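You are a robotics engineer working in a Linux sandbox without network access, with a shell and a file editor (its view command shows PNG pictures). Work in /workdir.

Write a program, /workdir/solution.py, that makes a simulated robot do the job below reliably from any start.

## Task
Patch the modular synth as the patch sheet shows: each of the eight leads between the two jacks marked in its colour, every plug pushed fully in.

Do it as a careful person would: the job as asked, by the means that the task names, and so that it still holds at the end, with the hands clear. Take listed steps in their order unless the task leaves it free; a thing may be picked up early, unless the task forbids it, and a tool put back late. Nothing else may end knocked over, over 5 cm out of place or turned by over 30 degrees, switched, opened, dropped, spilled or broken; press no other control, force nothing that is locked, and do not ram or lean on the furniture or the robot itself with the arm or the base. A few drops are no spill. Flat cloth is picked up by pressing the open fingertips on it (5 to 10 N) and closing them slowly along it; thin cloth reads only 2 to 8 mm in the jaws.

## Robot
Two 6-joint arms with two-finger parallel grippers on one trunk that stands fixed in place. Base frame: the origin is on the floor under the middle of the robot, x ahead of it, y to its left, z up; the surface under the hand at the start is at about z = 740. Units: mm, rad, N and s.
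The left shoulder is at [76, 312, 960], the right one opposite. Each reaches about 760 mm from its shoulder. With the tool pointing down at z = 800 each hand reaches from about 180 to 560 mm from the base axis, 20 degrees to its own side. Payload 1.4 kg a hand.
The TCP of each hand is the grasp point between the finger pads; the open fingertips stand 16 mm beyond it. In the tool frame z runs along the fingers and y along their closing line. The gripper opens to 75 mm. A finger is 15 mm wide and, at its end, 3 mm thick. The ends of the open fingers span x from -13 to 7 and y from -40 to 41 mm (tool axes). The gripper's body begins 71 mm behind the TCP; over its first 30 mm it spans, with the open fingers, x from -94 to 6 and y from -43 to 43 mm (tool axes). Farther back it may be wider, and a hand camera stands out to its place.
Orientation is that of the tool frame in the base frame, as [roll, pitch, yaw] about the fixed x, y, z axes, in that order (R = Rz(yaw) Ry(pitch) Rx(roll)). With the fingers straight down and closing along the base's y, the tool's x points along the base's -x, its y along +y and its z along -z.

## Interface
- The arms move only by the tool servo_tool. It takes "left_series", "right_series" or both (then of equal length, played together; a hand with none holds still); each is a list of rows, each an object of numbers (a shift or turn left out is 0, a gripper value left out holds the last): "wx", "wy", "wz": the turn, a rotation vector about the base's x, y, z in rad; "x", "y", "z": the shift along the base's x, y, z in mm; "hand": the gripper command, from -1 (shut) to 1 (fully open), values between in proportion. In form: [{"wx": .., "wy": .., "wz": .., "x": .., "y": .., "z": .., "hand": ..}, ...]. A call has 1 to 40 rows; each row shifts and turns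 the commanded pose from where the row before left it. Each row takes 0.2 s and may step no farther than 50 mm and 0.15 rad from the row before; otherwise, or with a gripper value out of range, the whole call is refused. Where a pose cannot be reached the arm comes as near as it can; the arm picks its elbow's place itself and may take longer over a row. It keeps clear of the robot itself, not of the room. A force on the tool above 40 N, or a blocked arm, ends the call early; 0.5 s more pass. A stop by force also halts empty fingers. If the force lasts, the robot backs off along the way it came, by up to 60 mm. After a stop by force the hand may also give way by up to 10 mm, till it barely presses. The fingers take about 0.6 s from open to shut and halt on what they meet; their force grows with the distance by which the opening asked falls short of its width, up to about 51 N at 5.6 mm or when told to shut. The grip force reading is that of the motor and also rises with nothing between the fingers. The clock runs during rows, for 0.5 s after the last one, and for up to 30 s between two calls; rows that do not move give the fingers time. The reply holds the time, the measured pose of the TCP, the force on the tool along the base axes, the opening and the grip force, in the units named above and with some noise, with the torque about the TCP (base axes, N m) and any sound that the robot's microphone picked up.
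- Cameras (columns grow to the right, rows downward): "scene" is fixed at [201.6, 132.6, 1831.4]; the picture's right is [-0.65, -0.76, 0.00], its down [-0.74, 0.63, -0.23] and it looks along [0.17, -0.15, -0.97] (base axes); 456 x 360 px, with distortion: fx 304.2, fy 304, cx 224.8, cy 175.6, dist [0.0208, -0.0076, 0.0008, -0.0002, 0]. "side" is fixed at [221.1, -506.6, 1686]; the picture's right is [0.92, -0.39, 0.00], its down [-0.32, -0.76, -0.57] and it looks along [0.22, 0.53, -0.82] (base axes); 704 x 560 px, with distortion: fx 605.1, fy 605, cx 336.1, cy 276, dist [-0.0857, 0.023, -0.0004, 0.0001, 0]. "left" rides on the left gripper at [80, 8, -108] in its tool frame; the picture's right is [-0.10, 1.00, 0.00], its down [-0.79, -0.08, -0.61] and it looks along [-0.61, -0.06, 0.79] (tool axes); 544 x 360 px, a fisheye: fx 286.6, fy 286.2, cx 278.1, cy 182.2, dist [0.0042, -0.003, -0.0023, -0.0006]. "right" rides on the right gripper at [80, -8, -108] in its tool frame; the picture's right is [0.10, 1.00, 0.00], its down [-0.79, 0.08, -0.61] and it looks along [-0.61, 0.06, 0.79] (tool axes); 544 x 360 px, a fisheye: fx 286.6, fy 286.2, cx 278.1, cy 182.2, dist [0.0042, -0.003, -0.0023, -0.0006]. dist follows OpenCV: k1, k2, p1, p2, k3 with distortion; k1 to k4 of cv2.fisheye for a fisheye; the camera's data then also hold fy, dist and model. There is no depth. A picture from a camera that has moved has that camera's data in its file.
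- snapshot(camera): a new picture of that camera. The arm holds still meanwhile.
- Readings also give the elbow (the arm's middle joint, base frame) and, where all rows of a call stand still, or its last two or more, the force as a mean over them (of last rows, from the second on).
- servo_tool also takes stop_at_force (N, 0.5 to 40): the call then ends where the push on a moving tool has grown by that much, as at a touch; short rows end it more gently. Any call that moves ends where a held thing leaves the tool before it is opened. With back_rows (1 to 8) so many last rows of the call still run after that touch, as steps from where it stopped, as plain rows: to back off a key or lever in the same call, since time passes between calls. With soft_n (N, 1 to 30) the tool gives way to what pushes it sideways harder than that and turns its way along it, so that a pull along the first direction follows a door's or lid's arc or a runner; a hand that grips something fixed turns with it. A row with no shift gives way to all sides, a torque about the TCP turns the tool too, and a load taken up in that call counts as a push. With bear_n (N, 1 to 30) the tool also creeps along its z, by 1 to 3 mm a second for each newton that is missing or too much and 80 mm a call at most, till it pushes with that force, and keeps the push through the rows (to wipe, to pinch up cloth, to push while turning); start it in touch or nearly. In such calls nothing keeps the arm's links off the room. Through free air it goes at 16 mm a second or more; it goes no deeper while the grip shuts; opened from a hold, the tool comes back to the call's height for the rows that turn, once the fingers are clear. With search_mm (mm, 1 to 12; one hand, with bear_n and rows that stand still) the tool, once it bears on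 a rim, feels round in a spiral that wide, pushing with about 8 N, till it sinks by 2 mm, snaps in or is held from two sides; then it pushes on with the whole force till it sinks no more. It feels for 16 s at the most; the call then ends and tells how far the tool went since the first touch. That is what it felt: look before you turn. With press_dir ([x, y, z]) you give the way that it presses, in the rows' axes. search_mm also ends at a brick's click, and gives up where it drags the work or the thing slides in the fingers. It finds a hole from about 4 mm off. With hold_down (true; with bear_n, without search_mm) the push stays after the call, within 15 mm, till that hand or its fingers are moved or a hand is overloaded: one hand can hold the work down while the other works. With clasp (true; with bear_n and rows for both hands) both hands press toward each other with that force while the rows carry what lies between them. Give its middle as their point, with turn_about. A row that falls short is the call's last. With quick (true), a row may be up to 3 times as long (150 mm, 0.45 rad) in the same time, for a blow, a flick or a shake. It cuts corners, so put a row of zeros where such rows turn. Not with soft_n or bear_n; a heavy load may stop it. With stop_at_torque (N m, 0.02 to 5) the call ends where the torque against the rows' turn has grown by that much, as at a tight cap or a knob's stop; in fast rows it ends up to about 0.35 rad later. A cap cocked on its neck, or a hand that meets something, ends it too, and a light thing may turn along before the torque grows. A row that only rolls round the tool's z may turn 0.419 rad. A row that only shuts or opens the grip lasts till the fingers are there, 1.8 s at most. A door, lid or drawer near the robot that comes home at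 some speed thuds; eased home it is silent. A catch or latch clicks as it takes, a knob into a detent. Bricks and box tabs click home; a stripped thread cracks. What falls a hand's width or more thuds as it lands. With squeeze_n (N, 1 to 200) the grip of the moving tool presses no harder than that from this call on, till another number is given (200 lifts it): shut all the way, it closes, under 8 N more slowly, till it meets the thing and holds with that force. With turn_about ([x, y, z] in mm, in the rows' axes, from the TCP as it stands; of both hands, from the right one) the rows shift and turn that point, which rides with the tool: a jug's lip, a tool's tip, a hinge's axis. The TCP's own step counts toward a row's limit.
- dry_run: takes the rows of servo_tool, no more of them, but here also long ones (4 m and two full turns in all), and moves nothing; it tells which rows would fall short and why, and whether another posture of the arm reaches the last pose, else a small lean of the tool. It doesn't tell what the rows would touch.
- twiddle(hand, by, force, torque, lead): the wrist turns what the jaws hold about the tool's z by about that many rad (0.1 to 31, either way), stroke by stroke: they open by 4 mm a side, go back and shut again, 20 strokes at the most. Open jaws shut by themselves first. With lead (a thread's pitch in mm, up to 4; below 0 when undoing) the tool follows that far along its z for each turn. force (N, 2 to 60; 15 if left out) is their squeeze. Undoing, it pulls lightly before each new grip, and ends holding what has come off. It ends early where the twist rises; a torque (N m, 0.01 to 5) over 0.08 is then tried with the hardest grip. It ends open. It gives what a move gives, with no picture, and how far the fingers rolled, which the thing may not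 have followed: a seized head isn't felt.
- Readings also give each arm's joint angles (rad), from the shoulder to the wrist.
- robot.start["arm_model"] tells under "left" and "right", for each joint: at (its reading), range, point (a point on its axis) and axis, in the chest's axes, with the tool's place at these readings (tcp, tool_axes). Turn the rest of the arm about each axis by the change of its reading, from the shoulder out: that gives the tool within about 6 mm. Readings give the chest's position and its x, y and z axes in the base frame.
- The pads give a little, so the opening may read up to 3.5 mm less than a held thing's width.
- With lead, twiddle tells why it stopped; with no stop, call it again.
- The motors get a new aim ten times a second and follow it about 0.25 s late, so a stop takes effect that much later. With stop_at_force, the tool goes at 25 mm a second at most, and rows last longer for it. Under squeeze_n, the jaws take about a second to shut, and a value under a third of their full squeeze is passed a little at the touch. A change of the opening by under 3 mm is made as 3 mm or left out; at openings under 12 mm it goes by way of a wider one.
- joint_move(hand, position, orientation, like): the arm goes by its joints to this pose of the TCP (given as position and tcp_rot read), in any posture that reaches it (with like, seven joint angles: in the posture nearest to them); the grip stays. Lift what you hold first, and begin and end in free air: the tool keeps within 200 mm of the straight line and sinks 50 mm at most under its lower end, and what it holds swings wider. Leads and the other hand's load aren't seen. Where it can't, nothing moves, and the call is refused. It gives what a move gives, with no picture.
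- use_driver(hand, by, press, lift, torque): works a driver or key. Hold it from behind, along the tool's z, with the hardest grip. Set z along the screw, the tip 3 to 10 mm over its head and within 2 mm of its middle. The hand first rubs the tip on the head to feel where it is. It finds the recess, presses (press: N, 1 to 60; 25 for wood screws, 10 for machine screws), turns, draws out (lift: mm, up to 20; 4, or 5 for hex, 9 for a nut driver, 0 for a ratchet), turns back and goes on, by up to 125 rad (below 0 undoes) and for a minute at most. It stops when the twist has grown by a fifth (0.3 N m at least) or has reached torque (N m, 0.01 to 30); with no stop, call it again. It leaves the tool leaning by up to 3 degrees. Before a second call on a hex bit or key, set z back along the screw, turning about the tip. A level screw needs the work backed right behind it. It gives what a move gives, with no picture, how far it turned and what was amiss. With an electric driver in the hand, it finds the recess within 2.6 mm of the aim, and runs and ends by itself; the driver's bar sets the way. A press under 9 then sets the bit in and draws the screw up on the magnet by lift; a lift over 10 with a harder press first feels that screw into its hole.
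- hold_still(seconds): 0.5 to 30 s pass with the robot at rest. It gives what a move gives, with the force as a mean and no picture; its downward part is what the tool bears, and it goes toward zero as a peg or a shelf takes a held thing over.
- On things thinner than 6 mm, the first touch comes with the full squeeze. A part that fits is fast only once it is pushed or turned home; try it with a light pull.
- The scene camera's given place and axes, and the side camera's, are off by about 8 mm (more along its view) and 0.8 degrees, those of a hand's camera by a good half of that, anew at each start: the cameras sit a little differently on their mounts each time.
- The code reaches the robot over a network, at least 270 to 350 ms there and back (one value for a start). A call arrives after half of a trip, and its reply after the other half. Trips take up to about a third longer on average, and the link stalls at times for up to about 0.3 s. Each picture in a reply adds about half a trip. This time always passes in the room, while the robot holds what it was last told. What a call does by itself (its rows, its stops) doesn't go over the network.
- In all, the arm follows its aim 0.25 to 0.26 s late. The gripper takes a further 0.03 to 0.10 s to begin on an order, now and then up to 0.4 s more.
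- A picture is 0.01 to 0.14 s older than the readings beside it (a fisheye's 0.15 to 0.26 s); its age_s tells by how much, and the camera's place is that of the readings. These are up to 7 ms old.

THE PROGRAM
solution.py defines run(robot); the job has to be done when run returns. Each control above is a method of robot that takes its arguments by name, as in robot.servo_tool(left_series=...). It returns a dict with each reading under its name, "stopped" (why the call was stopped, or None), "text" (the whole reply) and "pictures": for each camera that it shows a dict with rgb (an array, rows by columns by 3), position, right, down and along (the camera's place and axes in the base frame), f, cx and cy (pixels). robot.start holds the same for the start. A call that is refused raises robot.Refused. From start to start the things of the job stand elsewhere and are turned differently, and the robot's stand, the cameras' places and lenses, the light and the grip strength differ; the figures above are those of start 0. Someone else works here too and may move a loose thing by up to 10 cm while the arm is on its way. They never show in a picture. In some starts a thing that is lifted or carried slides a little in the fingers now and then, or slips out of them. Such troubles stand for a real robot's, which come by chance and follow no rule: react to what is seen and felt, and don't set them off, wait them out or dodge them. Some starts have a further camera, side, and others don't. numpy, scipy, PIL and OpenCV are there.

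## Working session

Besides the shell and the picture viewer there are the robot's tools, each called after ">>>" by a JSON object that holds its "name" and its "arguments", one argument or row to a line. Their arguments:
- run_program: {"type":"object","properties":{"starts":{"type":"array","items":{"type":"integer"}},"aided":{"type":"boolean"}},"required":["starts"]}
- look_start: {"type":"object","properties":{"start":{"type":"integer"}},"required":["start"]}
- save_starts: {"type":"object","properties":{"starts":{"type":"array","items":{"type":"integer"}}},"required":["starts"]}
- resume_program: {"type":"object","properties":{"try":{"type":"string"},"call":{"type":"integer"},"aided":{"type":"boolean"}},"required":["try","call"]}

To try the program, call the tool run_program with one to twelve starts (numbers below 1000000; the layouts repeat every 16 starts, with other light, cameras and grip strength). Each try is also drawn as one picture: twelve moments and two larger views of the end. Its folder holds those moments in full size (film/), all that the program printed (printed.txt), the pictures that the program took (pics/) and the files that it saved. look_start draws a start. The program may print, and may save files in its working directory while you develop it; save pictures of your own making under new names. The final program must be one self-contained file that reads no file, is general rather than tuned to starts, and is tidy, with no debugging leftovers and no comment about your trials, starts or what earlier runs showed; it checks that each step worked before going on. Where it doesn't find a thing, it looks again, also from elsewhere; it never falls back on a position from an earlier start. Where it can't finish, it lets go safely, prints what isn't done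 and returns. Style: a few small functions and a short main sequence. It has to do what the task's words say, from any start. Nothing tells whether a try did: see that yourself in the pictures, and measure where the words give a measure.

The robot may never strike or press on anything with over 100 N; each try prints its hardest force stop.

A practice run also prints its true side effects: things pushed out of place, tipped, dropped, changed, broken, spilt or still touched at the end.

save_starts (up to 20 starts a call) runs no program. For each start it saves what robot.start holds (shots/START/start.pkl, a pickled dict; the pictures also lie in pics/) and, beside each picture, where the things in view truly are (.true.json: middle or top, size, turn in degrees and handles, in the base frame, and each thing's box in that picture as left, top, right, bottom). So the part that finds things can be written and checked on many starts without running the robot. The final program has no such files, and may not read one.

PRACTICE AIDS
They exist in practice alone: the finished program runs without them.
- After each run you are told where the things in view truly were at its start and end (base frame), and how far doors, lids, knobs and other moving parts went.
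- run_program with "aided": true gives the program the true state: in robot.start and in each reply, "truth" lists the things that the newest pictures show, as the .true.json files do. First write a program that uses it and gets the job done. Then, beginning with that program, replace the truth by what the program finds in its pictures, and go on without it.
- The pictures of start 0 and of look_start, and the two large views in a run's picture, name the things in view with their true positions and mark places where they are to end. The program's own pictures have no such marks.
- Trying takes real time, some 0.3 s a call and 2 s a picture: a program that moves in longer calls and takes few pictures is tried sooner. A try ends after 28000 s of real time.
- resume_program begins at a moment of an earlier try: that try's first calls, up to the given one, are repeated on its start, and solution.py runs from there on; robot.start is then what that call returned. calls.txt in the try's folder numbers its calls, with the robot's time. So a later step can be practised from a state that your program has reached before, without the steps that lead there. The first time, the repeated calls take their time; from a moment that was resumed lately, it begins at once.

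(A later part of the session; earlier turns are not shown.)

View /workdir/v/b.png

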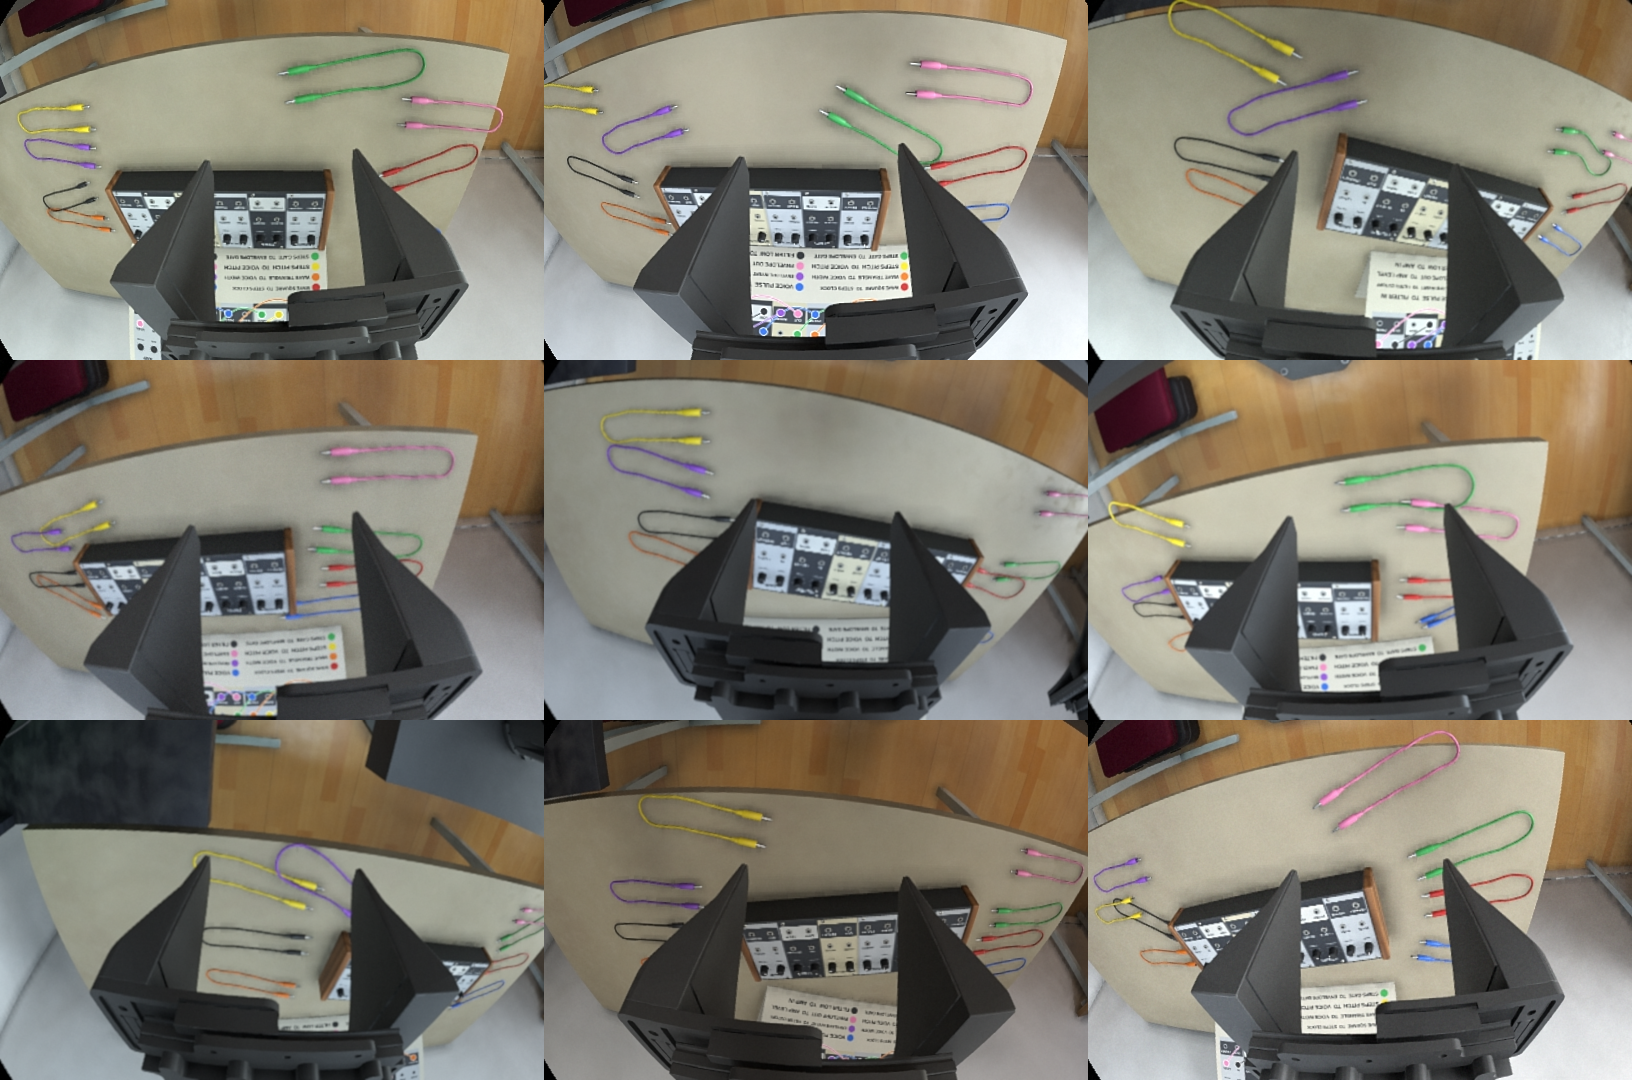

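```bash
mkdir -p /workdir/dev; cd /workdir/dev; cat > cam.py <<'EOF'
import numpy as np, cv2, pickle, json
from PIL import Image
def K(p): return np.array([[p['f'],0,p['cx']],[0,p['fy'],p['cy']],[0,0,1.]])
def Rc(p):
    R=np.array([p['right'],p['down'],p['along']],float).T
    u,_,v=np.linalg.svd(R); return u@v
def proj_cam(p,X):
    X=np.asarray(X,float); d=np.asarray(p['dist'],float)
    if p['model']=='fisheye':
        r=np.hypot(X[...,0],X[...,1])+1e-12; t=np.arctan2(r,X[...,2]); t2=t*t
        s=t*(1+t2*(d[0]+t2*(d[1]+t2*(d[2]+t2*d[3]))))/r
        x,y=X[...,0]*s,X[...,1]*s
    else:
        a,b=X[...,0]/X[...,2],X[...,1]/X[...,2]; r2=a*a+b*b
        k=1+r2*(d[0]+r2*(d[1]+r2*d[4]))
        x=a*k+2*d[2]*a*b+d[3]*(r2+2*a*a); y=b*k+d[2]*(r2+2*b*b)+2*d[3]*a*b
    return np.stack([p['f']*x+p['cx'],p['fy']*y+p['cy']],-1)
def proj(p,X): return proj_cam(p,(np.asarray(X,float)-np.asarray(p['position']))@Rc(p))
def rays_cam(p,uv):
    uv=np.asarray(uv,float); sh=uv.shape[:-1]; q=uv.reshape(-1,1,2)
    if p['model']=='fisheye':
        d=p['dist']; x=(q[:,0,0]-p['cx'])/p['f']; y=(q[:,0,1]-p['cy'])/p['fy']; r=np.hypot(x,y)+1e-12; t=r.copy()
        for _ in range(8):
            t2=t*t; t=r/(1+t2*(d[0]+t2*(d[1]+t2*(d[2]+t2*d[3]))))
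        o=np.stack([np.sin(t)*x/r,np.sin(t)*y/r,np.cos(t)],-1)
    else:
        n=cv2.undistortPoints(q,K(p),np.asarray(p['dist'],float))[:,0]
        o=np.c_[n,np.ones(len(n))]; o/=np.linalg.norm(o,axis=1,keepdims=True)
    return o.reshape(sh+(3,))
def rays(p,uv): return rays_cam(p,uv)@Rc(p).T
def onplane(p,uv,z):
    r=rays(p,uv); o=np.asarray(p['position'],float); return o+r*((z-o[2])/r[...,2])[...,None]
def load(png):
    p=json.load(open(png[:-4]+'.json')); p['rgb']=np.array(Image.open(png).convert('RGB')); return p
def start(s): return pickle.load(open(f'/workdir/shots/{s}/start.pkl','rb'))
def ortho(p,z,x0=250,x1=850,y0=-600,y1=600,res=1.):
    xs=np.arange(x1,x0,-res); ys=np.arange(y1,y0,-res)
    Y,X=np.meshgrid(ys,xs); uv=proj(p,np.stack([X,Y,np.full_like(X,z)],-1)).astype(np.float32)
    return cv2.remap(p['rgb'],uv[...,0],uv[...,1],cv2.INTER_CUBIC)
EOF
python3 -c "
from cam import *
d=start(0); p=d['pictures']['side']
for n,q in dict(fl=(392,430),bl=(590,392),br=(780,842),fr=(545,900)).items():
    uv=np.array(q)/3+[200,80]
    print(n,[onplane(p,uv,z).round() for z in (780,790)])
print(onplane(p,np.array([[545,950],[970,927],[635,400]])/3+[200,80],740))
ims=[]
for s in range(16):
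    d=start(s); best=max([d['pictures'][c] for c in ('scene','side')],key=lambda p:-p['along'][2])
    im=ortho(best,745,res=2.6,x0=250,x1=900); cv2.putText(im,str(s),(5,20),0,.7,(255,0,0),2)
    for x in range(300,900,100): cv2.line(im,(0,int((900-x)/2.6)),(8,int((900-x)/2.6)),(255,0,0))
    for y in range(-500,600,100): cv2.line(im,(int((600-y)/2.6),245),(int((600-y)/2.6),250),(255,0,0))
    ims.append(im)
Image.fromarray(np.vstack([np.hstack(ims[i*4:i*4+4]) for i in range(4)])).save('../v/b.png')
"
```

```text
fl [array([504., 193., 780.]), array([501., 186., 790.])]
bl [array([637., 173., 780.]), array([632., 165., 790.])]
br [array([ 589., -165.,  780.]), array([ 585., -168.,  790.])]
fr [array([ 454., -145.,  780.]), array([ 451., -149.,  790.])]
[[ 451.12570067 -157.08485217  740.        ]
 [ 679.17710905 -239.64596818  740.        ]
 [ 680.54221542  184.50479805  740.        ]]
```

View /workdir/v/b.png

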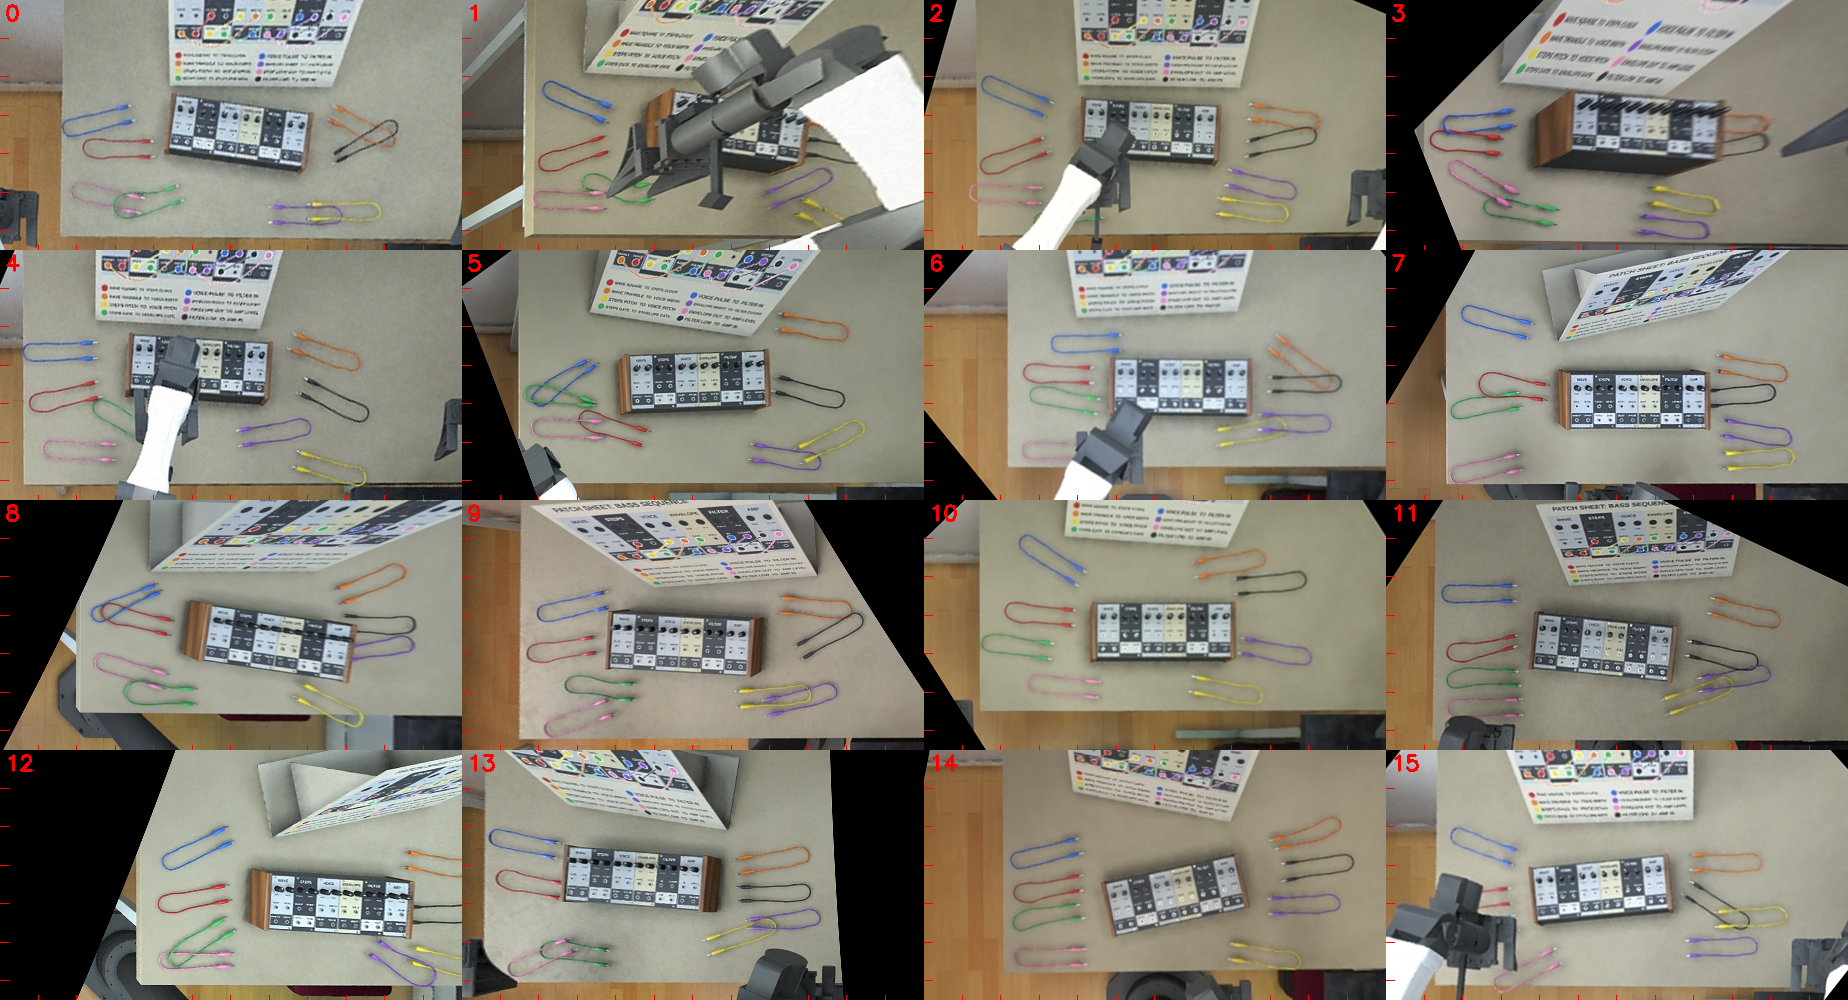

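```bash
cd /workdir; cat > solution.py <<'EOF'
import numpy as np, pickle, os, sys, time
from scipy.spatial.transform import Rotation as Rot
LOG=[]
def rot(r,h): return Rot.from_euler('xyz',r[h+'_tcp_rot']).as_matrix()
def tool(z,y):
    z=np.array(z,float); z/=np.linalg.norm(z); y=np.array(y,float); y-=z*(y@z); y/=np.linalg.norm(y)
    return np.array([np.cross(y,z),y,z]).T
def run(robot):
    print(os.getcwd(), os.listdir('.'), os.path.exists('/workdir/dev/cam.py'), sys.version, os.cpu_count())
    print([k for k in robot.start], [m for m in dir(robot) if not m.startswith('_')])
    print(robot.start.get('truth'))
    cmd={h:[np.array(robot.start[h+'_position']),rot(robot.start,h)] for h in('left','right')}
    def go(h,p,R,hand=None,still=0,**kw):
        p0,R0=cmd[h]; d=np.array(p,float)-p0; w=Rot.from_matrix(R@R0.T).as_rotvec()
        n=int(max(1,np.ceil(np.linalg.norm(d)/35),np.ceil(np.linalg.norm(w)/.12)))
        row=dict(zip(('x','y','z','wx','wy','wz'),map(float,np.r_[d,w]/n)))
        if hand is not None: row['hand']=hand
        t=time.time()
        r=robot.servo_tool(**{h+'_series':[row]*n+[{'x':0}]*still},**kw)
        cmd[h]=[np.array(p,float),R]
        print(h,'t',r['time'],'real',round(time.time()-t,2),'err',(np.array(r[h+'_position'])-p).round(1),np.degrees(Rot.from_matrix(rot(r,h)@R.T).as_rotvec()).round(2),r[h+'_force'],r['stopped'],list(r['pictures']))
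        LOG.append(('go',h,p,R,{k:v for k,v in r.items() if k!='pictures'})); return r
    def snap(c):
        t=time.time(); r=robot.snapshot(camera=c); print('snap',c,r['time'],round(time.time()-t,2),list(r['pictures']))
        LOG.append(('snap',c,r)); return r
    D=tool([0,0,-1],[0,1,0])
    def tilt(a,yaw=0): return Rot.from_euler('z',yaw,degrees=True).as_matrix()@Rot.from_euler('y',-a,degrees=True).as_matrix()@D
    r=go('left',[400,100,950],D); print(r['text'])
    r=snap('left'); print(r['text'])
    go('left',[520,60,870],tilt(-20)); snap('left')
    go('left',[540,100,840],tilt(-20),hand=-1); snap('left'); snap('side'); snap('scene')
    go('left',[540,30,840],tilt(-20),hand=1); snap('left')
    go('left',[530,-50,840],tilt(-20)); snap('left')
    go('left',[480,0,900],tilt(0)); snap('left')
    go('left',[560,0,900],tilt(30)); snap('left')
    go('left',[400,200,900],tilt(0)); snap('left')
    p=np.array([400,200,900.])
    for d in ([1,0,0],[1,0,0],[1,0,0],[1,0,0],[-1,0,0],[-1,0,0],[-1,0,0],[-1,0,0],[-2,0,0],[0,2,0],[0,2,0],[0,2,0],[0,-2,0],[0,-2,0],[0,-2,0],[0,0,-2],[0,0,-2],[0,0,-2],[0,0,2],[0,0,2],[0,0,2],[0,0,2],[0,0,2]):
        p=p+d; print(d,end=' '); go('left',p,tilt(0))
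    r=robot.hold_still(seconds=2); print(r['text'])
    print(robot.dry_run(left_series=[{'x':400}])['text'])
    pickle.dump(LOG,open('log.pkl','wb'))
EOF
```

```text
(no output)
```

>>> {"name": "run_program", "arguments": {
  "starts": [0],
  "aided": true
}}

```text
start 0: the program crashed; ended at 4 s after 2 calls; force stops 0; side effects: none; picture: runs/003_start0/film.png
truly, at the start (base frame, mm): red synth lead middle [517.0, 327.0, 742.0]; red patch plug middle [497.0, 227.0, 745.0], turned -174.0 degrees; red patch plug middle [537.0, 226.0, 745.0], turned -9.0 degrees; orange synth lead middle [568.0, -351.0, 743.0]; orange patch plug middle [593.0, -254.0, 745.0], turned 154.0 degrees; orange patch plug middle [628.0, -268.0, 745.0], turned 154.0 degrees; yellow synth lead middle [360.0, -310.0, 743.0]; yellow patch plug middle [340.0, -208.0, 745.0], turned -125.0 degrees; yellow patch plug middle [378.0, -211.0, 745.0], turned -178.0 degrees; green synth lead middle [374.0, 250.0, 744.0]; green patch plug middle [379.0, 148.0, 745.0], turned -155.0 degrees; green patch plug middle [417.0, 160.0, 745.0], turned 19.0 degrees; blue synth lead middle [582.0, 378.0, 742.0]; blue patch plug middle [587.0, 276.0, 745.0], turned 2.0 degrees; blue patch plug middle [626.0, 286.0, 745.0], turned -5.0 degrees; purple synth lead middle [349.0, -211.0, 742.0]
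truly, at the end (base frame, mm): red synth lead middle [517.0, 327.0, 742.0]; red patch plug middle [497.0, 227.0, 745.0], turned -174.0 degrees; red patch plug middle [537.0, 226.0, 745.0], turned -9.0 degrees; orange synth lead middle [568.0, -351.0, 743.0]; orange patch plug middle [593.0, -254.0, 745.0], turned 154.0 degrees; orange patch plug middle [628.0, -268.0, 745.0], turned 154.0 degrees; yellow synth lead middle [360.0, -310.0, 743.0]; yellow patch plug middle [340.0, -208.0, 745.0], turned -125.0 degrees; yellow patch plug middle [378.0, -211.0, 745.0], turned -178.0 degrees; green synth lead middle [374.0, 250.0, 744.0]; green patch plug middle [379.0, 148.0, 745.0], turned -155.0 degrees; green patch plug middle [417.0, 160.0, 745.0], turned 19.0 degrees; blue synth lead middle [582.0, 378.0, 742.0]; blue patch plug middle [587.0, 276.0, 745.0], turned 2.0 degrees; blue patch plug middle [626.0, 286.0, 745.0], turned -5.0 degrees; purple synth lead middle [349.0, -211.0, 742.0]
e': [374.0, 250.0, 744.0], 'corners': [[371.0, 170.0, 745.0], [409.0, 183.0, 745.0], [383.0, 306.0, 748.0], [341.0, 295.0, 743.0]], 'top_z': 749.0}, {'name': 'green patch plug', 'centre': [379.0, 148.0, 745.0], 'size': [10.0, 10.0, 46.0], 'yaw': -155.0, 'tilt': 90, 'foot_top_z': [740.0, 750.0]}, {'name': 'green patch plug', 'centre': [417.0, 160.0, 745.0], 'size': [10.0, 10.0, 46.0], 'yaw': 19.0, 'tilt': 90, 'foot_top_z': [740.0, 750.0]}, {'name': 'blue synth lead', 'centre': [582.0, 378.0, 742.0], 'corners': [[581.0, 299.0, 745.0], [620.0, 309.0, 745.0], [583.0, 444.0, 742.0], [551.0, 434.0, 742.0]], 'top_z': 745.0}, {'name': 'blue patch plug', 'centre': [587.0, 276.0, 745.0], 'size': [10.0, 10.0, 46.0], 'yaw': 2.0, 'tilt': 90, 'foot_top_z': [740.0, 750.0]}, {'name': 'blue patch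 plug', 'centre': [626.0, 286.0, 745.0], 'size': [10.0, 10.0, 46.0], 'yaw': -5.0, 'tilt': 90, 'foot_top_z': [740.0, 750.0]}, {'name': 'purple synth lead', 'centre': [349.0, -211.0, 742.0], 'corners': [[335.0, -275.0, 742.0], [363.0, -272.0, 742.0], [369.0, -134.0, 745.0], [329.0, -134.0, 745.0]], 'top_z': 745.0}]
left t 3.1 real 1.45 err [ 0.3 -1.2 -0.6] [-0.32  0.   -0.21] [-4.1, 2.1, -1.0] None []
time: 3.1
left_position: [400.3, 98.8, 949.4]
left_tcp_rot: [-3.136, 0.0, 3.138]
left_force: [-4.1, 2.1, -1.0]
left_moment: [-0.01, 0.0, -0.01]
left_opening: 75.0
left_grip_force: 0.2
left_joint angles: [0.48, 0.66, 0.0, 1.068, 1.412, 1.566, 0.476]
left_elbow: [221.0, 216.0, 1169.0]
right_position: [267.8, -453.8, 977.0]
right_tcp_rot: [-3.134, -0.002, 3.135]
right_force: [0.1, 0.0, 0.2]
right_moment: [-0.01, 0.03, 0.0]
right_opening: 75.0
right_grip_force: 0.0
right_joint angles: [-0.546, 0.086, 0.0, 1.749, 1.306, 1.578, -0.538]
right_elbow: [95.9, -322.1, 1223.1]
left joints allow a turn about the tool's z of: [2.618, -1.571]
chest position: [-0.0, -0.0, 960.1]
chest axes: [[1.0, 0.0, 0.0], [0.0, 1.0, 0.0], [0.0, 0.0, 1.0]]
Traceback (most recent call last):
  File "solution.py", line 29, in run
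    r=snap('left'); print(r['text'])
  File "solution.py", line 24, in snap
    t=time.time(); r=robot.snapshot(camera=c); print('snap',c,r['time'],round(time.time()-t,2),list(r['pictures']))
                                                              ~^^^^^^^^
KeyError: 'time'
```

```bash
cd /workdir; head -c 700 runs/003_start0/printed.txt; ls -R runs/003_start0 | head -30; cat runs/003_start0/calls.txt; sed -i "s/print('snap',c,r\['time'\],/print('snap',c,list(r),/; s/^    print(robot.start.get('truth'))//" solution.py
```

```text
/workdir/runs/003_start0 ['.link', 'solution.py', 'printed.txt', 'pics'] True 3.13.15 (main, Aug  5 2026, 12:25:43) [GCC 15.3.0] 2
['stopped', 'text', 'time', 'left_position', 'left_tcp_rot', 'left_force', 'left_moment', 'left_opening', 'left_grip_force', 'left_joint angles', 'left_elbow', 'right_position', 'right_tcp_rot', 'right_force', 'right_moment', 'right_opening', 'right_grip_force', 'right_joint angles', 'right_elbow', 'chest position', 'chest axes', 'truth', 'pictures', 'arm_model'] ['Refused', 'start']
[{'name': 'red synth lead', 'centre': [517.0, 327.0, 742.0], 'corners': [[497.0, 251.0, 745.0], [537.0, 250.0, 745.0], [536.0, 385.0, 742.0], [504.0, 386.0, 742.0]], 'top_z': 745.0},runs/003_start0:
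calls.txt
film
film.png
pics
printed.txt
solution.py

runs/003_start0/film:
00_0s.png
01_0s.png
02_0s.png
03_0s.png
04_0s.png
05_0s.png
06_4s.png
07_4s.png
08_4s.png
09_4s.png
10_4s.png
11_4s.png

runs/003_start0/pics:
000_left.json
000_left.png
000_right.json
000_right.png
000_scene.json
000_scene.png
000_side.json
1 3.1 s servo_tool
2 3.5 s snapshot
```

>>> {"name": "run_program", "arguments": {
  "starts": [0],
  "aided": true
}}

```text
start 0: the program ran to its end; ended at 48 s after 43 calls; force stops 0; side effects: none; picture: runs/004_start0/film.png
truly, at the start (base frame, mm): red synth lead middle [517.0, 327.0, 742.0]; red patch plug middle [497.0, 227.0, 745.0], turned -174.0 degrees; red patch plug middle [537.0, 226.0, 745.0], turned -9.0 degrees; orange synth lead middle [568.0, -351.0, 743.0]; orange patch plug middle [593.0, -254.0, 745.0], turned 154.0 degrees; orange patch plug middle [628.0, -268.0, 745.0], turned 154.0 degrees; yellow synth lead middle [360.0, -310.0, 743.0]; yellow patch plug middle [340.0, -208.0, 745.0], turned -125.0 degrees; yellow patch plug middle [378.0, -211.0, 745.0], turned -178.0 degrees; green synth lead middle [374.0, 250.0, 744.0]; green patch plug middle [379.0, 148.0, 745.0], turned -155.0 degrees; green patch plug middle [417.0, 160.0, 745.0], turned 19.0 degrees; blue synth lead middle [582.0, 378.0, 742.0]; blue patch plug middle [587.0, 276.0, 745.0], turned 2.0 degrees; blue patch plug middle [626.0, 286.0, 745.0], turned -5.0 degrees; purple synth lead middle [349.0, -211.0, 742.0]
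truly, at the end (base frame, mm): red synth lead middle [517.0, 327.0, 742.0]; red patch plug middle [497.0, 227.0, 745.0], turned -174.0 degrees; red patch plug middle [537.0, 226.0, 745.0], turned -9.0 degrees; orange synth lead middle [568.0, -351.0, 743.0]; orange patch plug middle [593.0, -254.0, 745.0], turned 154.0 degrees; orange patch plug middle [628.0, -268.0, 745.0], turned 154.0 degrees; yellow synth lead middle [360.0, -310.0, 743.0]; yellow patch plug middle [340.0, -208.0, 745.0], turned -125.0 degrees; yellow patch plug middle [378.0, -211.0, 745.0], turned -178.0 degrees; green synth lead middle [374.0, 250.0, 744.0]; green patch plug middle [379.0, 148.0, 745.0], turned -155.0 degrees; green patch plug middle [417.0, 160.0, 745.0], turned 19.0 degrees; blue synth lead middle [582.0, 378.0, 742.0]; blue patch plug middle [587.0, 276.0, 745.0], turned 2.0 degrees; blue patch plug middle [626.0, 286.0, 745.0], turned -5.0 degrees; purple synth lead middle [349.0, -211.0, 742.0]
 0] left t 29.3 real 0.48 err [-90.5 117.3  60.9] [  0.22 -17.19   0.12] [1.1, -0.5, 0.3] None []
[0, 2, 0] left t 30.3 real 0.48 err [-91.1 117.1  60.1] [  0.1  -17.07   0.1 ] [0.8, -0.5, -0.3] None []
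[0, 2, 0] left t 31.4 real 0.59 err [-91.2 117.   60.2] [  0.12 -17.07   0.22] [0.4, 0.2, 0.7] None []
[0, 2, 0] left t 32.5 real 0.48 err [-91.6 116.7  60.2] [  0.12 -17.07   0.22] [0.4, 0.1, -0.2] None []
[0, -2, 0] left t 33.6 real 0.48 err [-91.5 116.9  60.1] [ -0.03 -16.9    0.03] [-2.8, -0.3, -1.7] None []
[0, -2, 0] left t 34.6 real 0.47 err [-91.3 118.1  60.2] [ -0.03 -16.9    0.03] [-0.8, 0.3, -1.2] None []
[0, -2, 0] left t 35.7 real 0.48 err [-91.2 117.   60. ] [ -0.1 -16.9  -0.1] [-0.5, -0.1, 1.3] None []
[0, 0, -2] left t 36.8 real 0.57 err [-92.2 116.7  60.6] [ -0.22 -16.67  -0.12] [0.5, 0.9, 0.8] None []
[0, 0, -2] left t 37.8 real 0.46 err [-93.1 116.8  60.9] [-2.00e-01 -1.65e+01 -1.00e-02] [0.8, 1.2, 0.4] None []
[0, 0, -2] left t 38.9 real 0.47 err [-93.2 116.7  60.5] [ -0.22 -16.5   -0.12] [1.0, 0.9, 0.2] None []
[0, 0, 2] left t 40.0 real 0.46 err [-92.4 116.7  59.3] [ -0.22 -16.73  -0.12] [-0.2, -0.3, -2.6] None []
[0, 0, 2] left t 41.0 real 0.46 err [-91.4 117.   60.1] [ -0.2 -16.9   0. ] [-1.3, -0.4, -1.6] None []
[0, 0, 2] left t 42.1 real 0.58 err [-91.  116.5  59.6] [ -0.22 -16.9   -0.12] [-1.4, -0.1, -1.1] None []
[0, 0, 2] left t 43.2 real 0.45 err [-91.1 116.3  59. ] [ -0.22 -16.9   -0.12] [-0.7, -0.4, -1.5] None []
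[0, 0, 2] left t 44.2 real 0.46 err [-90.9 116.4  59.6] [ -0.2  -17.02   0.  ] [-1.4, -0.6, -1.8] None []
time: 47.1
left_position: [307.3, 316.4, 963.8]
left_tcp_rot: [-3.138, 0.297, -3.141]
left_force: [-1.6, 0.2, -1.3]
left_mean force: [-0.91, -0.04, -0.99]
left_moment: [-0.04, -0.03, -0.04]
left_opening: 75.0
left_grip_force: 0.2
left_joint angles: [-0.072, -0.199, 0.0, 2.059, 0.986, 1.546, -0.068]
left_elbow: [27.9, 298.0, 1219.0]
right_position: [267.7, -453.8, 977.0]
right_tcp_rot: [-3.134, -0.002, 3.135]
right_force: [0.0, -0.8, -0.2]
right_mean force: [0.06, 0.0, 0.04]
right_moment: [0.01, 0.0, -0.01]
right_opening: 75.0
right_grip_force: 0.0
right_joint angles: [-0.546, 0.084, 0.0, 1.749, 1.306, 1.578, -0.538]
right_elbow: [95.9, -322.1, 1223.1]
chest position: [-0.0, -0.0, 960.1]
chest axes: [[1.0, 0.0, 0.0], [0.0, 1.0, 0.0], [0.0, 0.0, 1.0]]
left hand would fall short: row 1 (row 1: joint 4 at its end (1 is at the shoulder); short by 146.0 mm and 0.0 rad; no clear posture reaches the last pose from here)
```

```bash
cd /workdir; grep -E "^(left t|snap|\[)" runs/004_start0/printed.txt | cut -c1-220 | head -32; ls runs/004_start0/pics | grep png | tr '\n' ' '
```

```text
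['stopped', 'text', 'time', 'left_position', 'left_tcp_rot', 'left_force', 'left_moment', 'left_opening', 'left_grip_force', 'left_joint angles', 'left_elbow', 'right_position', 'right_tcp_rot', 'right_force', 'right_mom
left t 3.1 real 1.45 err [ 0.3 -1.2 -0.6] [-0.32  0.   -0.21] [-4.1, 2.1, -1.0] None []
snap left ['stopped', 'text', 'taken', 'truth', 'pictures'] 0.8 ['left']
left t 5.0 real 0.67 err [-97.4  32.8  62.2] [  0.09 -16.68   0.02] [0.1, -0.4, -0.4] None []
snap left ['stopped', 'text', 'taken', 'truth', 'pictures'] 0.63 ['left']
left t 7.2 real 0.95 err [-98.7  33.3  62.1] [ -0.08 -16.39   0.11] [-2.0, 0.2, -1.2] None []
snap left ['stopped', 'text', 'taken', 'truth', 'pictures'] 0.62 ['left']
snap side ['stopped', 'text', 'taken', 'truth', 'pictures'] 0.76 ['side']
snap scene ['stopped', 'text', 'taken', 'truth', 'pictures'] 0.47 ['scene']
left t 10.1 real 0.71 err [-98.6  45.7  61.3] [ -0.26 -17.02  -0.33] [-4.5, 2.3, -0.5] None []
snap left ['stopped', 'text', 'taken', 'truth', 'pictures'] 0.72 ['left']
left t 11.7 real 0.57 err [-90.3 117.1  60.2] [ -0.14 -16.96  -0.3 ] [-5.3, 3.0, -0.8] None []
snap left ['stopped', 'text', 'taken', 'truth', 'pictures'] 0.59 ['left']
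left t 13.7 real 0.77 err [-91.9 115.5  59.2] [ -0.33 -16.27  -0.14] [2.8, -1.8, 1.2] None []
snap left ['stopped', 'text', 'taken', 'truth', 'pictures'] 0.68 ['left']
left t 16.2 real 0.98 err [-93.2 116.   59.5] [ -0.56 -16.41  -0.11] [2.8, -0.9, -0.2] None []
snap left ['stopped', 'text', 'taken', 'truth', 'pictures'] 0.65 ['left']
left t 19.1 real 1.26 err [-90.3 116.7  60.3] [  0.12 -17.19   0.22] [2.1, 0.8, 0.6] None []
snap left ['stopped', 'text', 'taken', 'truth', 'pictures'] 0.72 ['left']
[1, 0, 0] left t 20.8 real 0.55 err [-91.2 117.   60.3] [  0.24 -17.19   0.24] [-1.8, -0.2, -0.3] None []
[1, 0, 0] left t 21.8 real 0.48 err [-91.6 116.9  60.3] [  0.22 -17.19   0.12] [-2.2, 0.9, -0.4] None []
[1, 0, 0] left t 22.9 real 0.46 err [-91.7 117.2  60.2] [  0.23 -17.07   0.23] [-0.7, -0.7, -1.2] None []
[1, 0, 0] left t 24.0 real 0.48 err [-92.  117.6  59.9] [  0.23 -17.07   0.23] [-0.7, -0.4, -0.6] None []
[-1, 0, 0] left t 25.0 real 0.47 err [-91.1 117.8  60. ] [  0.23 -17.07   0.23] [-0.2, -0.2, 0.5] None []
[-1, 0, 0] left t 26.1 real 0.61 err [-90.4 117.3  60.1] [  0.22 -17.07   0.12] [1.8, 0.6, 0.9] None []
[-1, 0, 0] left t 27.1 real 0.48 err [-90.1 117.5  60.5] [  0.22 -17.19   0.12] [1.7, 0.3, 0.3] None []
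[-1, 0, 0] left t 28.2 real 0.49 err [-89.8 117.5  60.7] [  0.22 -17.19   0.12] [1.3, -0.2, 1.1] None []
[-2, 0, 0] left t 29.3 real 0.48 err [-90.5 117.3  60.9] [  0.22 -17.19   0.12] [1.1, -0.5, 0.3] None []
[0, 2, 0] left t 30.3 real 0.48 err [-91.1 117.1  60.1] [  0.1  -17.07   0.1 ] [0.8, -0.5, -0.3] None []
[0, 2, 0] left t 31.4 real 0.59 err [-91.2 117.   60.2] [  0.12 -17.07   0.22] [0.4, 0.2, 0.7] None []
[0, 2, 0] left t 32.5 real 0.48 err [-91.6 116.7  60.2] [  0.12 -17.07   0.22] [0.4, 0.1, -0.2] None []
[0, -2, 0] left t 33.6 real 0.48 err [-91.5 116.9  60.1] [ -0.03 -16.9    0.03] [-2.8, -0.3, -1.7] None []
000_left.png 000_right.png 000_scene.png 000_side.png 002_left.png 004_left.png 007_left.png 008_side.png 009_scene.png 011_left.png 013_left.png 016_left.png 018_left.png 021_left.png 
```

View /workdir/runs/004_start0/film.png

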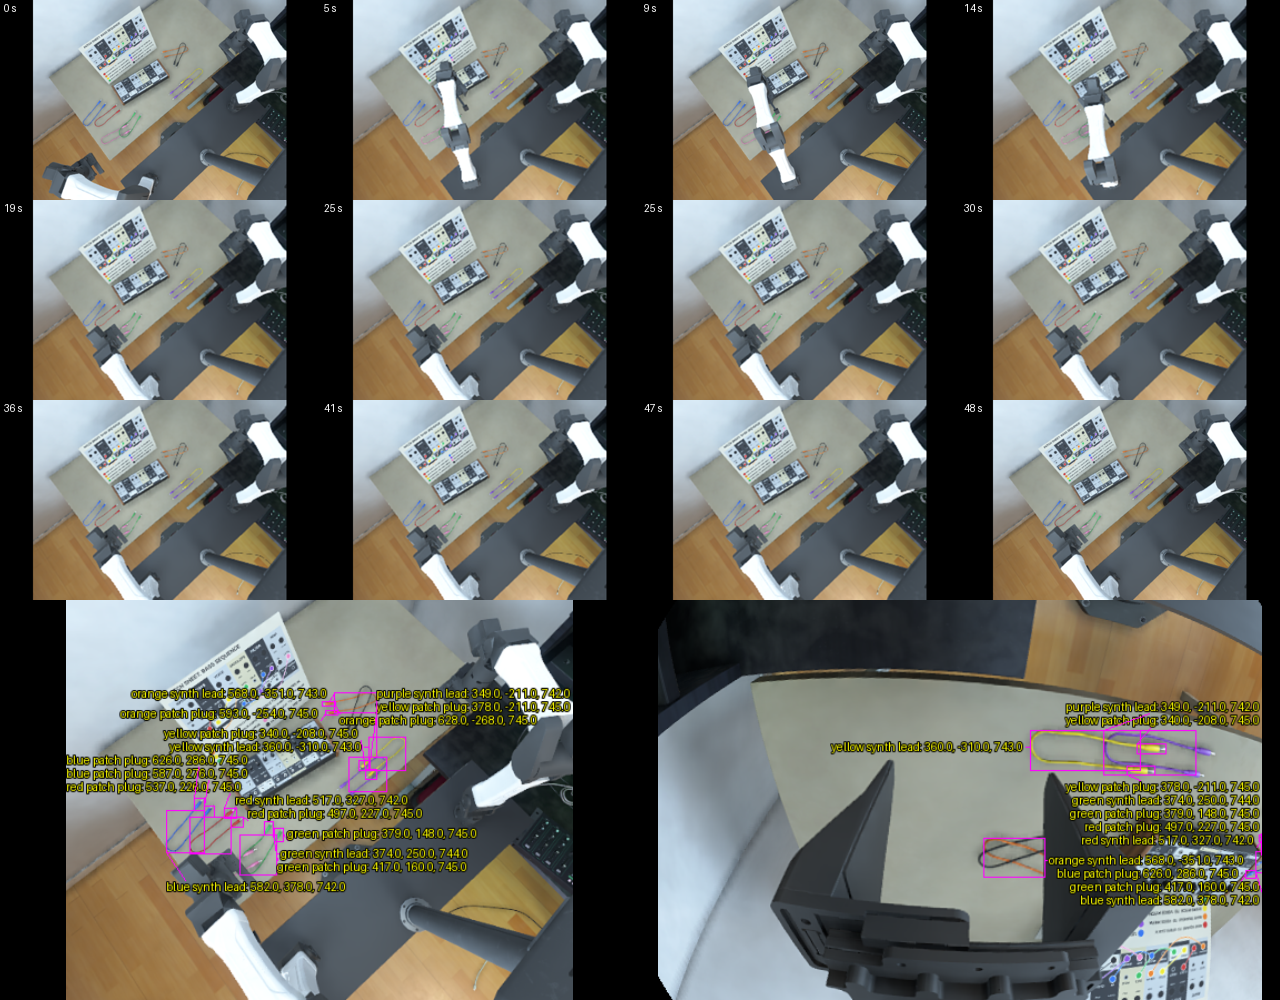

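```bash
cd /workdir/dev; cat > kin.py <<'EOF'
import numpy as np
from scipy.spatial.transform import Rotation as Rot
J=[0,1,3,4,5,6]
def rv(w): return Rot.from_rotvec(w).as_matrix()
def rod(a,t):
    K=np.array([[0,-a[2],a[1]],[a[2],0,-a[0]],[-a[1],a[0],0]]); return np.eye(3)+np.sin(t)*K+(1-np.cos(t))*K@K
class Arm:
    def __init__(s,st,h):
        m=st['arm_model'][h]; c=np.array(st['chest position']); s.at=np.array(m['at'])[J]; s.rng=np.array(m['range'])[J]
        s.pt=np.array(m['point'])[J]+c; s.ax=np.array(m['axis'])[J]; s.ax/=np.linalg.norm(s.ax,axis=1,keepdims=True)
        s.p=np.array(m['tcp'])+c; s.R=Rot.from_matrix(np.array(m['tool_axes']).T).as_matrix()
    def fk(s,q):
        R=np.eye(3); t=np.zeros(3); P=[];A=[]
        for i in range(6):
            P.append(R@s.pt[i]+t); A.append(R@s.ax[i]); r=rod(s.ax[i],q[i]-s.at[i]); t=t+R@(s.pt[i]-r@s.pt[i]); R=R@r
        return R@s.p+t,R@s.R,np.array(P),np.array(A)
    def ik(s,p,R,q=None,clip=False):
        q=np.array(s.at if q is None else q,float)
        for _ in range(60):
            p0,R0,P,A=s.fk(q); e=np.r_[p-p0,200*Rot.from_matrix(R@R0.T).as_rotvec()]
            if np.linalg.norm(e)<.05: break
            Jm=np.c_[np.cross(A,p0-P),200*A].T
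            d=np.linalg.solve(Jm.T@Jm+25*np.eye(6),Jm.T@e); q+=d*min(1,.4/np.abs(d).max())
        return q,np.linalg.norm(e)
    def margin(s,q): return np.minimum(q-s.rng[:,0],s.rng[:,1]-q)
EOF
python3 -c "
from cam import *; from kin import *
np.set_printoptions(precision=3,suppress=True,linewidth=200)
st=start(0); L=pickle.load(open('../runs/004_start0/log.pkl','rb'))
a=Arm(st,'left')
for e in L[:22]:
    if e[0]=='go':
        r=e[-1]; q=np.array(r['left_joint angles'])[J]; p,R,_,_=a.fk(q)
        print(q,p-r['left_position'],np.degrees(Rot.from_matrix(R@Rot.from_euler('xyz',r['left_tcp_rot']).as_matrix().T).as_rotvec()))
for h in('left','right'):
  for s in (0,5):
    a=Arm(start(s),h); q=np.array([0,0,np.pi/2,np.pi/2,np.pi/2,0]); p,R,P,A=a.fk(q); print(h,p,R.ravel());print(np.c_[P,A])
"
python3 -c "
from PIL import Image
W=Image.new('RGB',(544*3,360*2))
for i,n in enumerate(['002','004','007','013','016','018']):
    W.paste(Image.open(f'../runs/004_start0/pics/{n}_left.png'),((i%3)*544,(i//3)*360))
W.save('../v/b.png')"
```

```text
[0.48  0.66  1.068 1.412 1.566 0.476] [-0.1    0.449 -0.057] [ 0.039  0.055 -0.025]
[0.463 0.853 0.813 1.525 1.546 0.463] [ 0.108 -0.438  0.506] [-0.092 -0.146  0.005]
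[0.365 0.853 0.937 1.41  1.546 0.367] [ 0.192 -0.398 -0.075] [-0.028  0.034  0.061]
[0.476 1.002 0.663 1.522 1.545 0.469] [0.268 0.327 0.034] [0.069 0.019 0.001]
[0.494 1.025 0.623 1.539 1.545 0.489] [0.109 0.003 0.22 ] [ 0.015 -0.036  0.063]
[0.517 0.314 1.531 1.045 1.705 0.497] [-0.319 -0.197 -0.204] [ 0.037 -0.015 -0.032]
[0.522 0.19  1.855 0.354 1.932 0.38 ] [-0.146  0.25   0.318] [ 0.02  -0.01  -0.041]
[-0.068 -0.192  2.068  0.965  1.553 -0.061] [0.205 0.045 0.004] [-0.027 -0.052  0.021]
[-0.068 -0.192  2.068  0.967  1.555 -0.063] [-0.402  0.132 -0.053] [-0.001  0.07  -0.088]
[-0.066 -0.188  2.065  0.967  1.555 -0.063] [-0.192 -0.216 -0.134] [-0.005  0.127 -0.088]
[-0.068 -0.185  2.061  0.967  1.555 -0.063] [-0.091  0.055  0.393] [-0.001 -0.045 -0.088]
[-0.07  -0.182  2.059  0.967  1.555 -0.063] [-0.307  0.194  0.558] [-0.005  0.012  0.026]
left [ 280.976  300.009 1043.837] [-1.  0. -0.  0.  1.  0.  0.  0. -1.]
[[  60.     300.     919.2      0.       0.      -1.   ]
 [  80.006  299.978  960.1      0.       1.       0.   ]
 [  79.974  299.937 1224.115    0.       1.       0.   ]
 [ 325.03   299.988 1284.045    0.       1.      -0.   ]
 [ 364.503  299.921 1210.131    1.      -0.      -0.   ]
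 [ 324.973  299.949 1174.743    0.      -0.       1.   ]]
left [ 280.919  299.901 1043.779] [-1.  0.  0.  0.  1.  0. -0.  0. -1.]
[[  59.9    299.9    919.2      0.       0.      -1.   ]
 [  79.862  299.856  960.1      0.       1.       0.   ]
 [  79.841  299.895 1224.144    0.       1.       0.   ]
 [ 324.898  299.902 1284.106    0.       1.       0.   ]
 [ 364.423  299.857 1210.109    1.      -0.       0.   ]
 [ 324.957  299.892 1174.804   -0.      -0.       1.   ]]
right [ 281.071 -299.98  1043.802] [-1.  0. -0.  0.  1. -0.  0. -0. -1.]
[[  60.    -300.     919.2      0.       0.       1.   ]
 [  79.962 -299.948  960.1      0.       1.       0.   ]
 [  80.024 -299.92  1224.155    0.       1.      -0.   ]
 [ 324.995 -299.985 1284.062    0.       1.      -0.   ]
 [ 364.555 -299.986 1210.058   -1.       0.       0.   ]
 [ 325.001 -300.035 1174.761   -0.      -0.      -1.   ]]
right [ 280.863 -300.137 1043.827] [-1.  0. -0.  0.  1.  0.  0.  0. -1.]
[[  59.9   -300.1    919.2      0.       0.       1.   ]
 [  79.908 -300.1    960.1     -0.       1.       0.   ]
 [  79.873 -300.071 1224.111   -0.       1.       0.   ]
 [ 324.929 -300.087 1284.133   -0.       1.      -0.   ]
 [ 364.426 -300.095 1210.074   -1.      -0.       0.   ]
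 [ 324.86  -300.081 1174.832   -0.       0.      -1.   ]]
```

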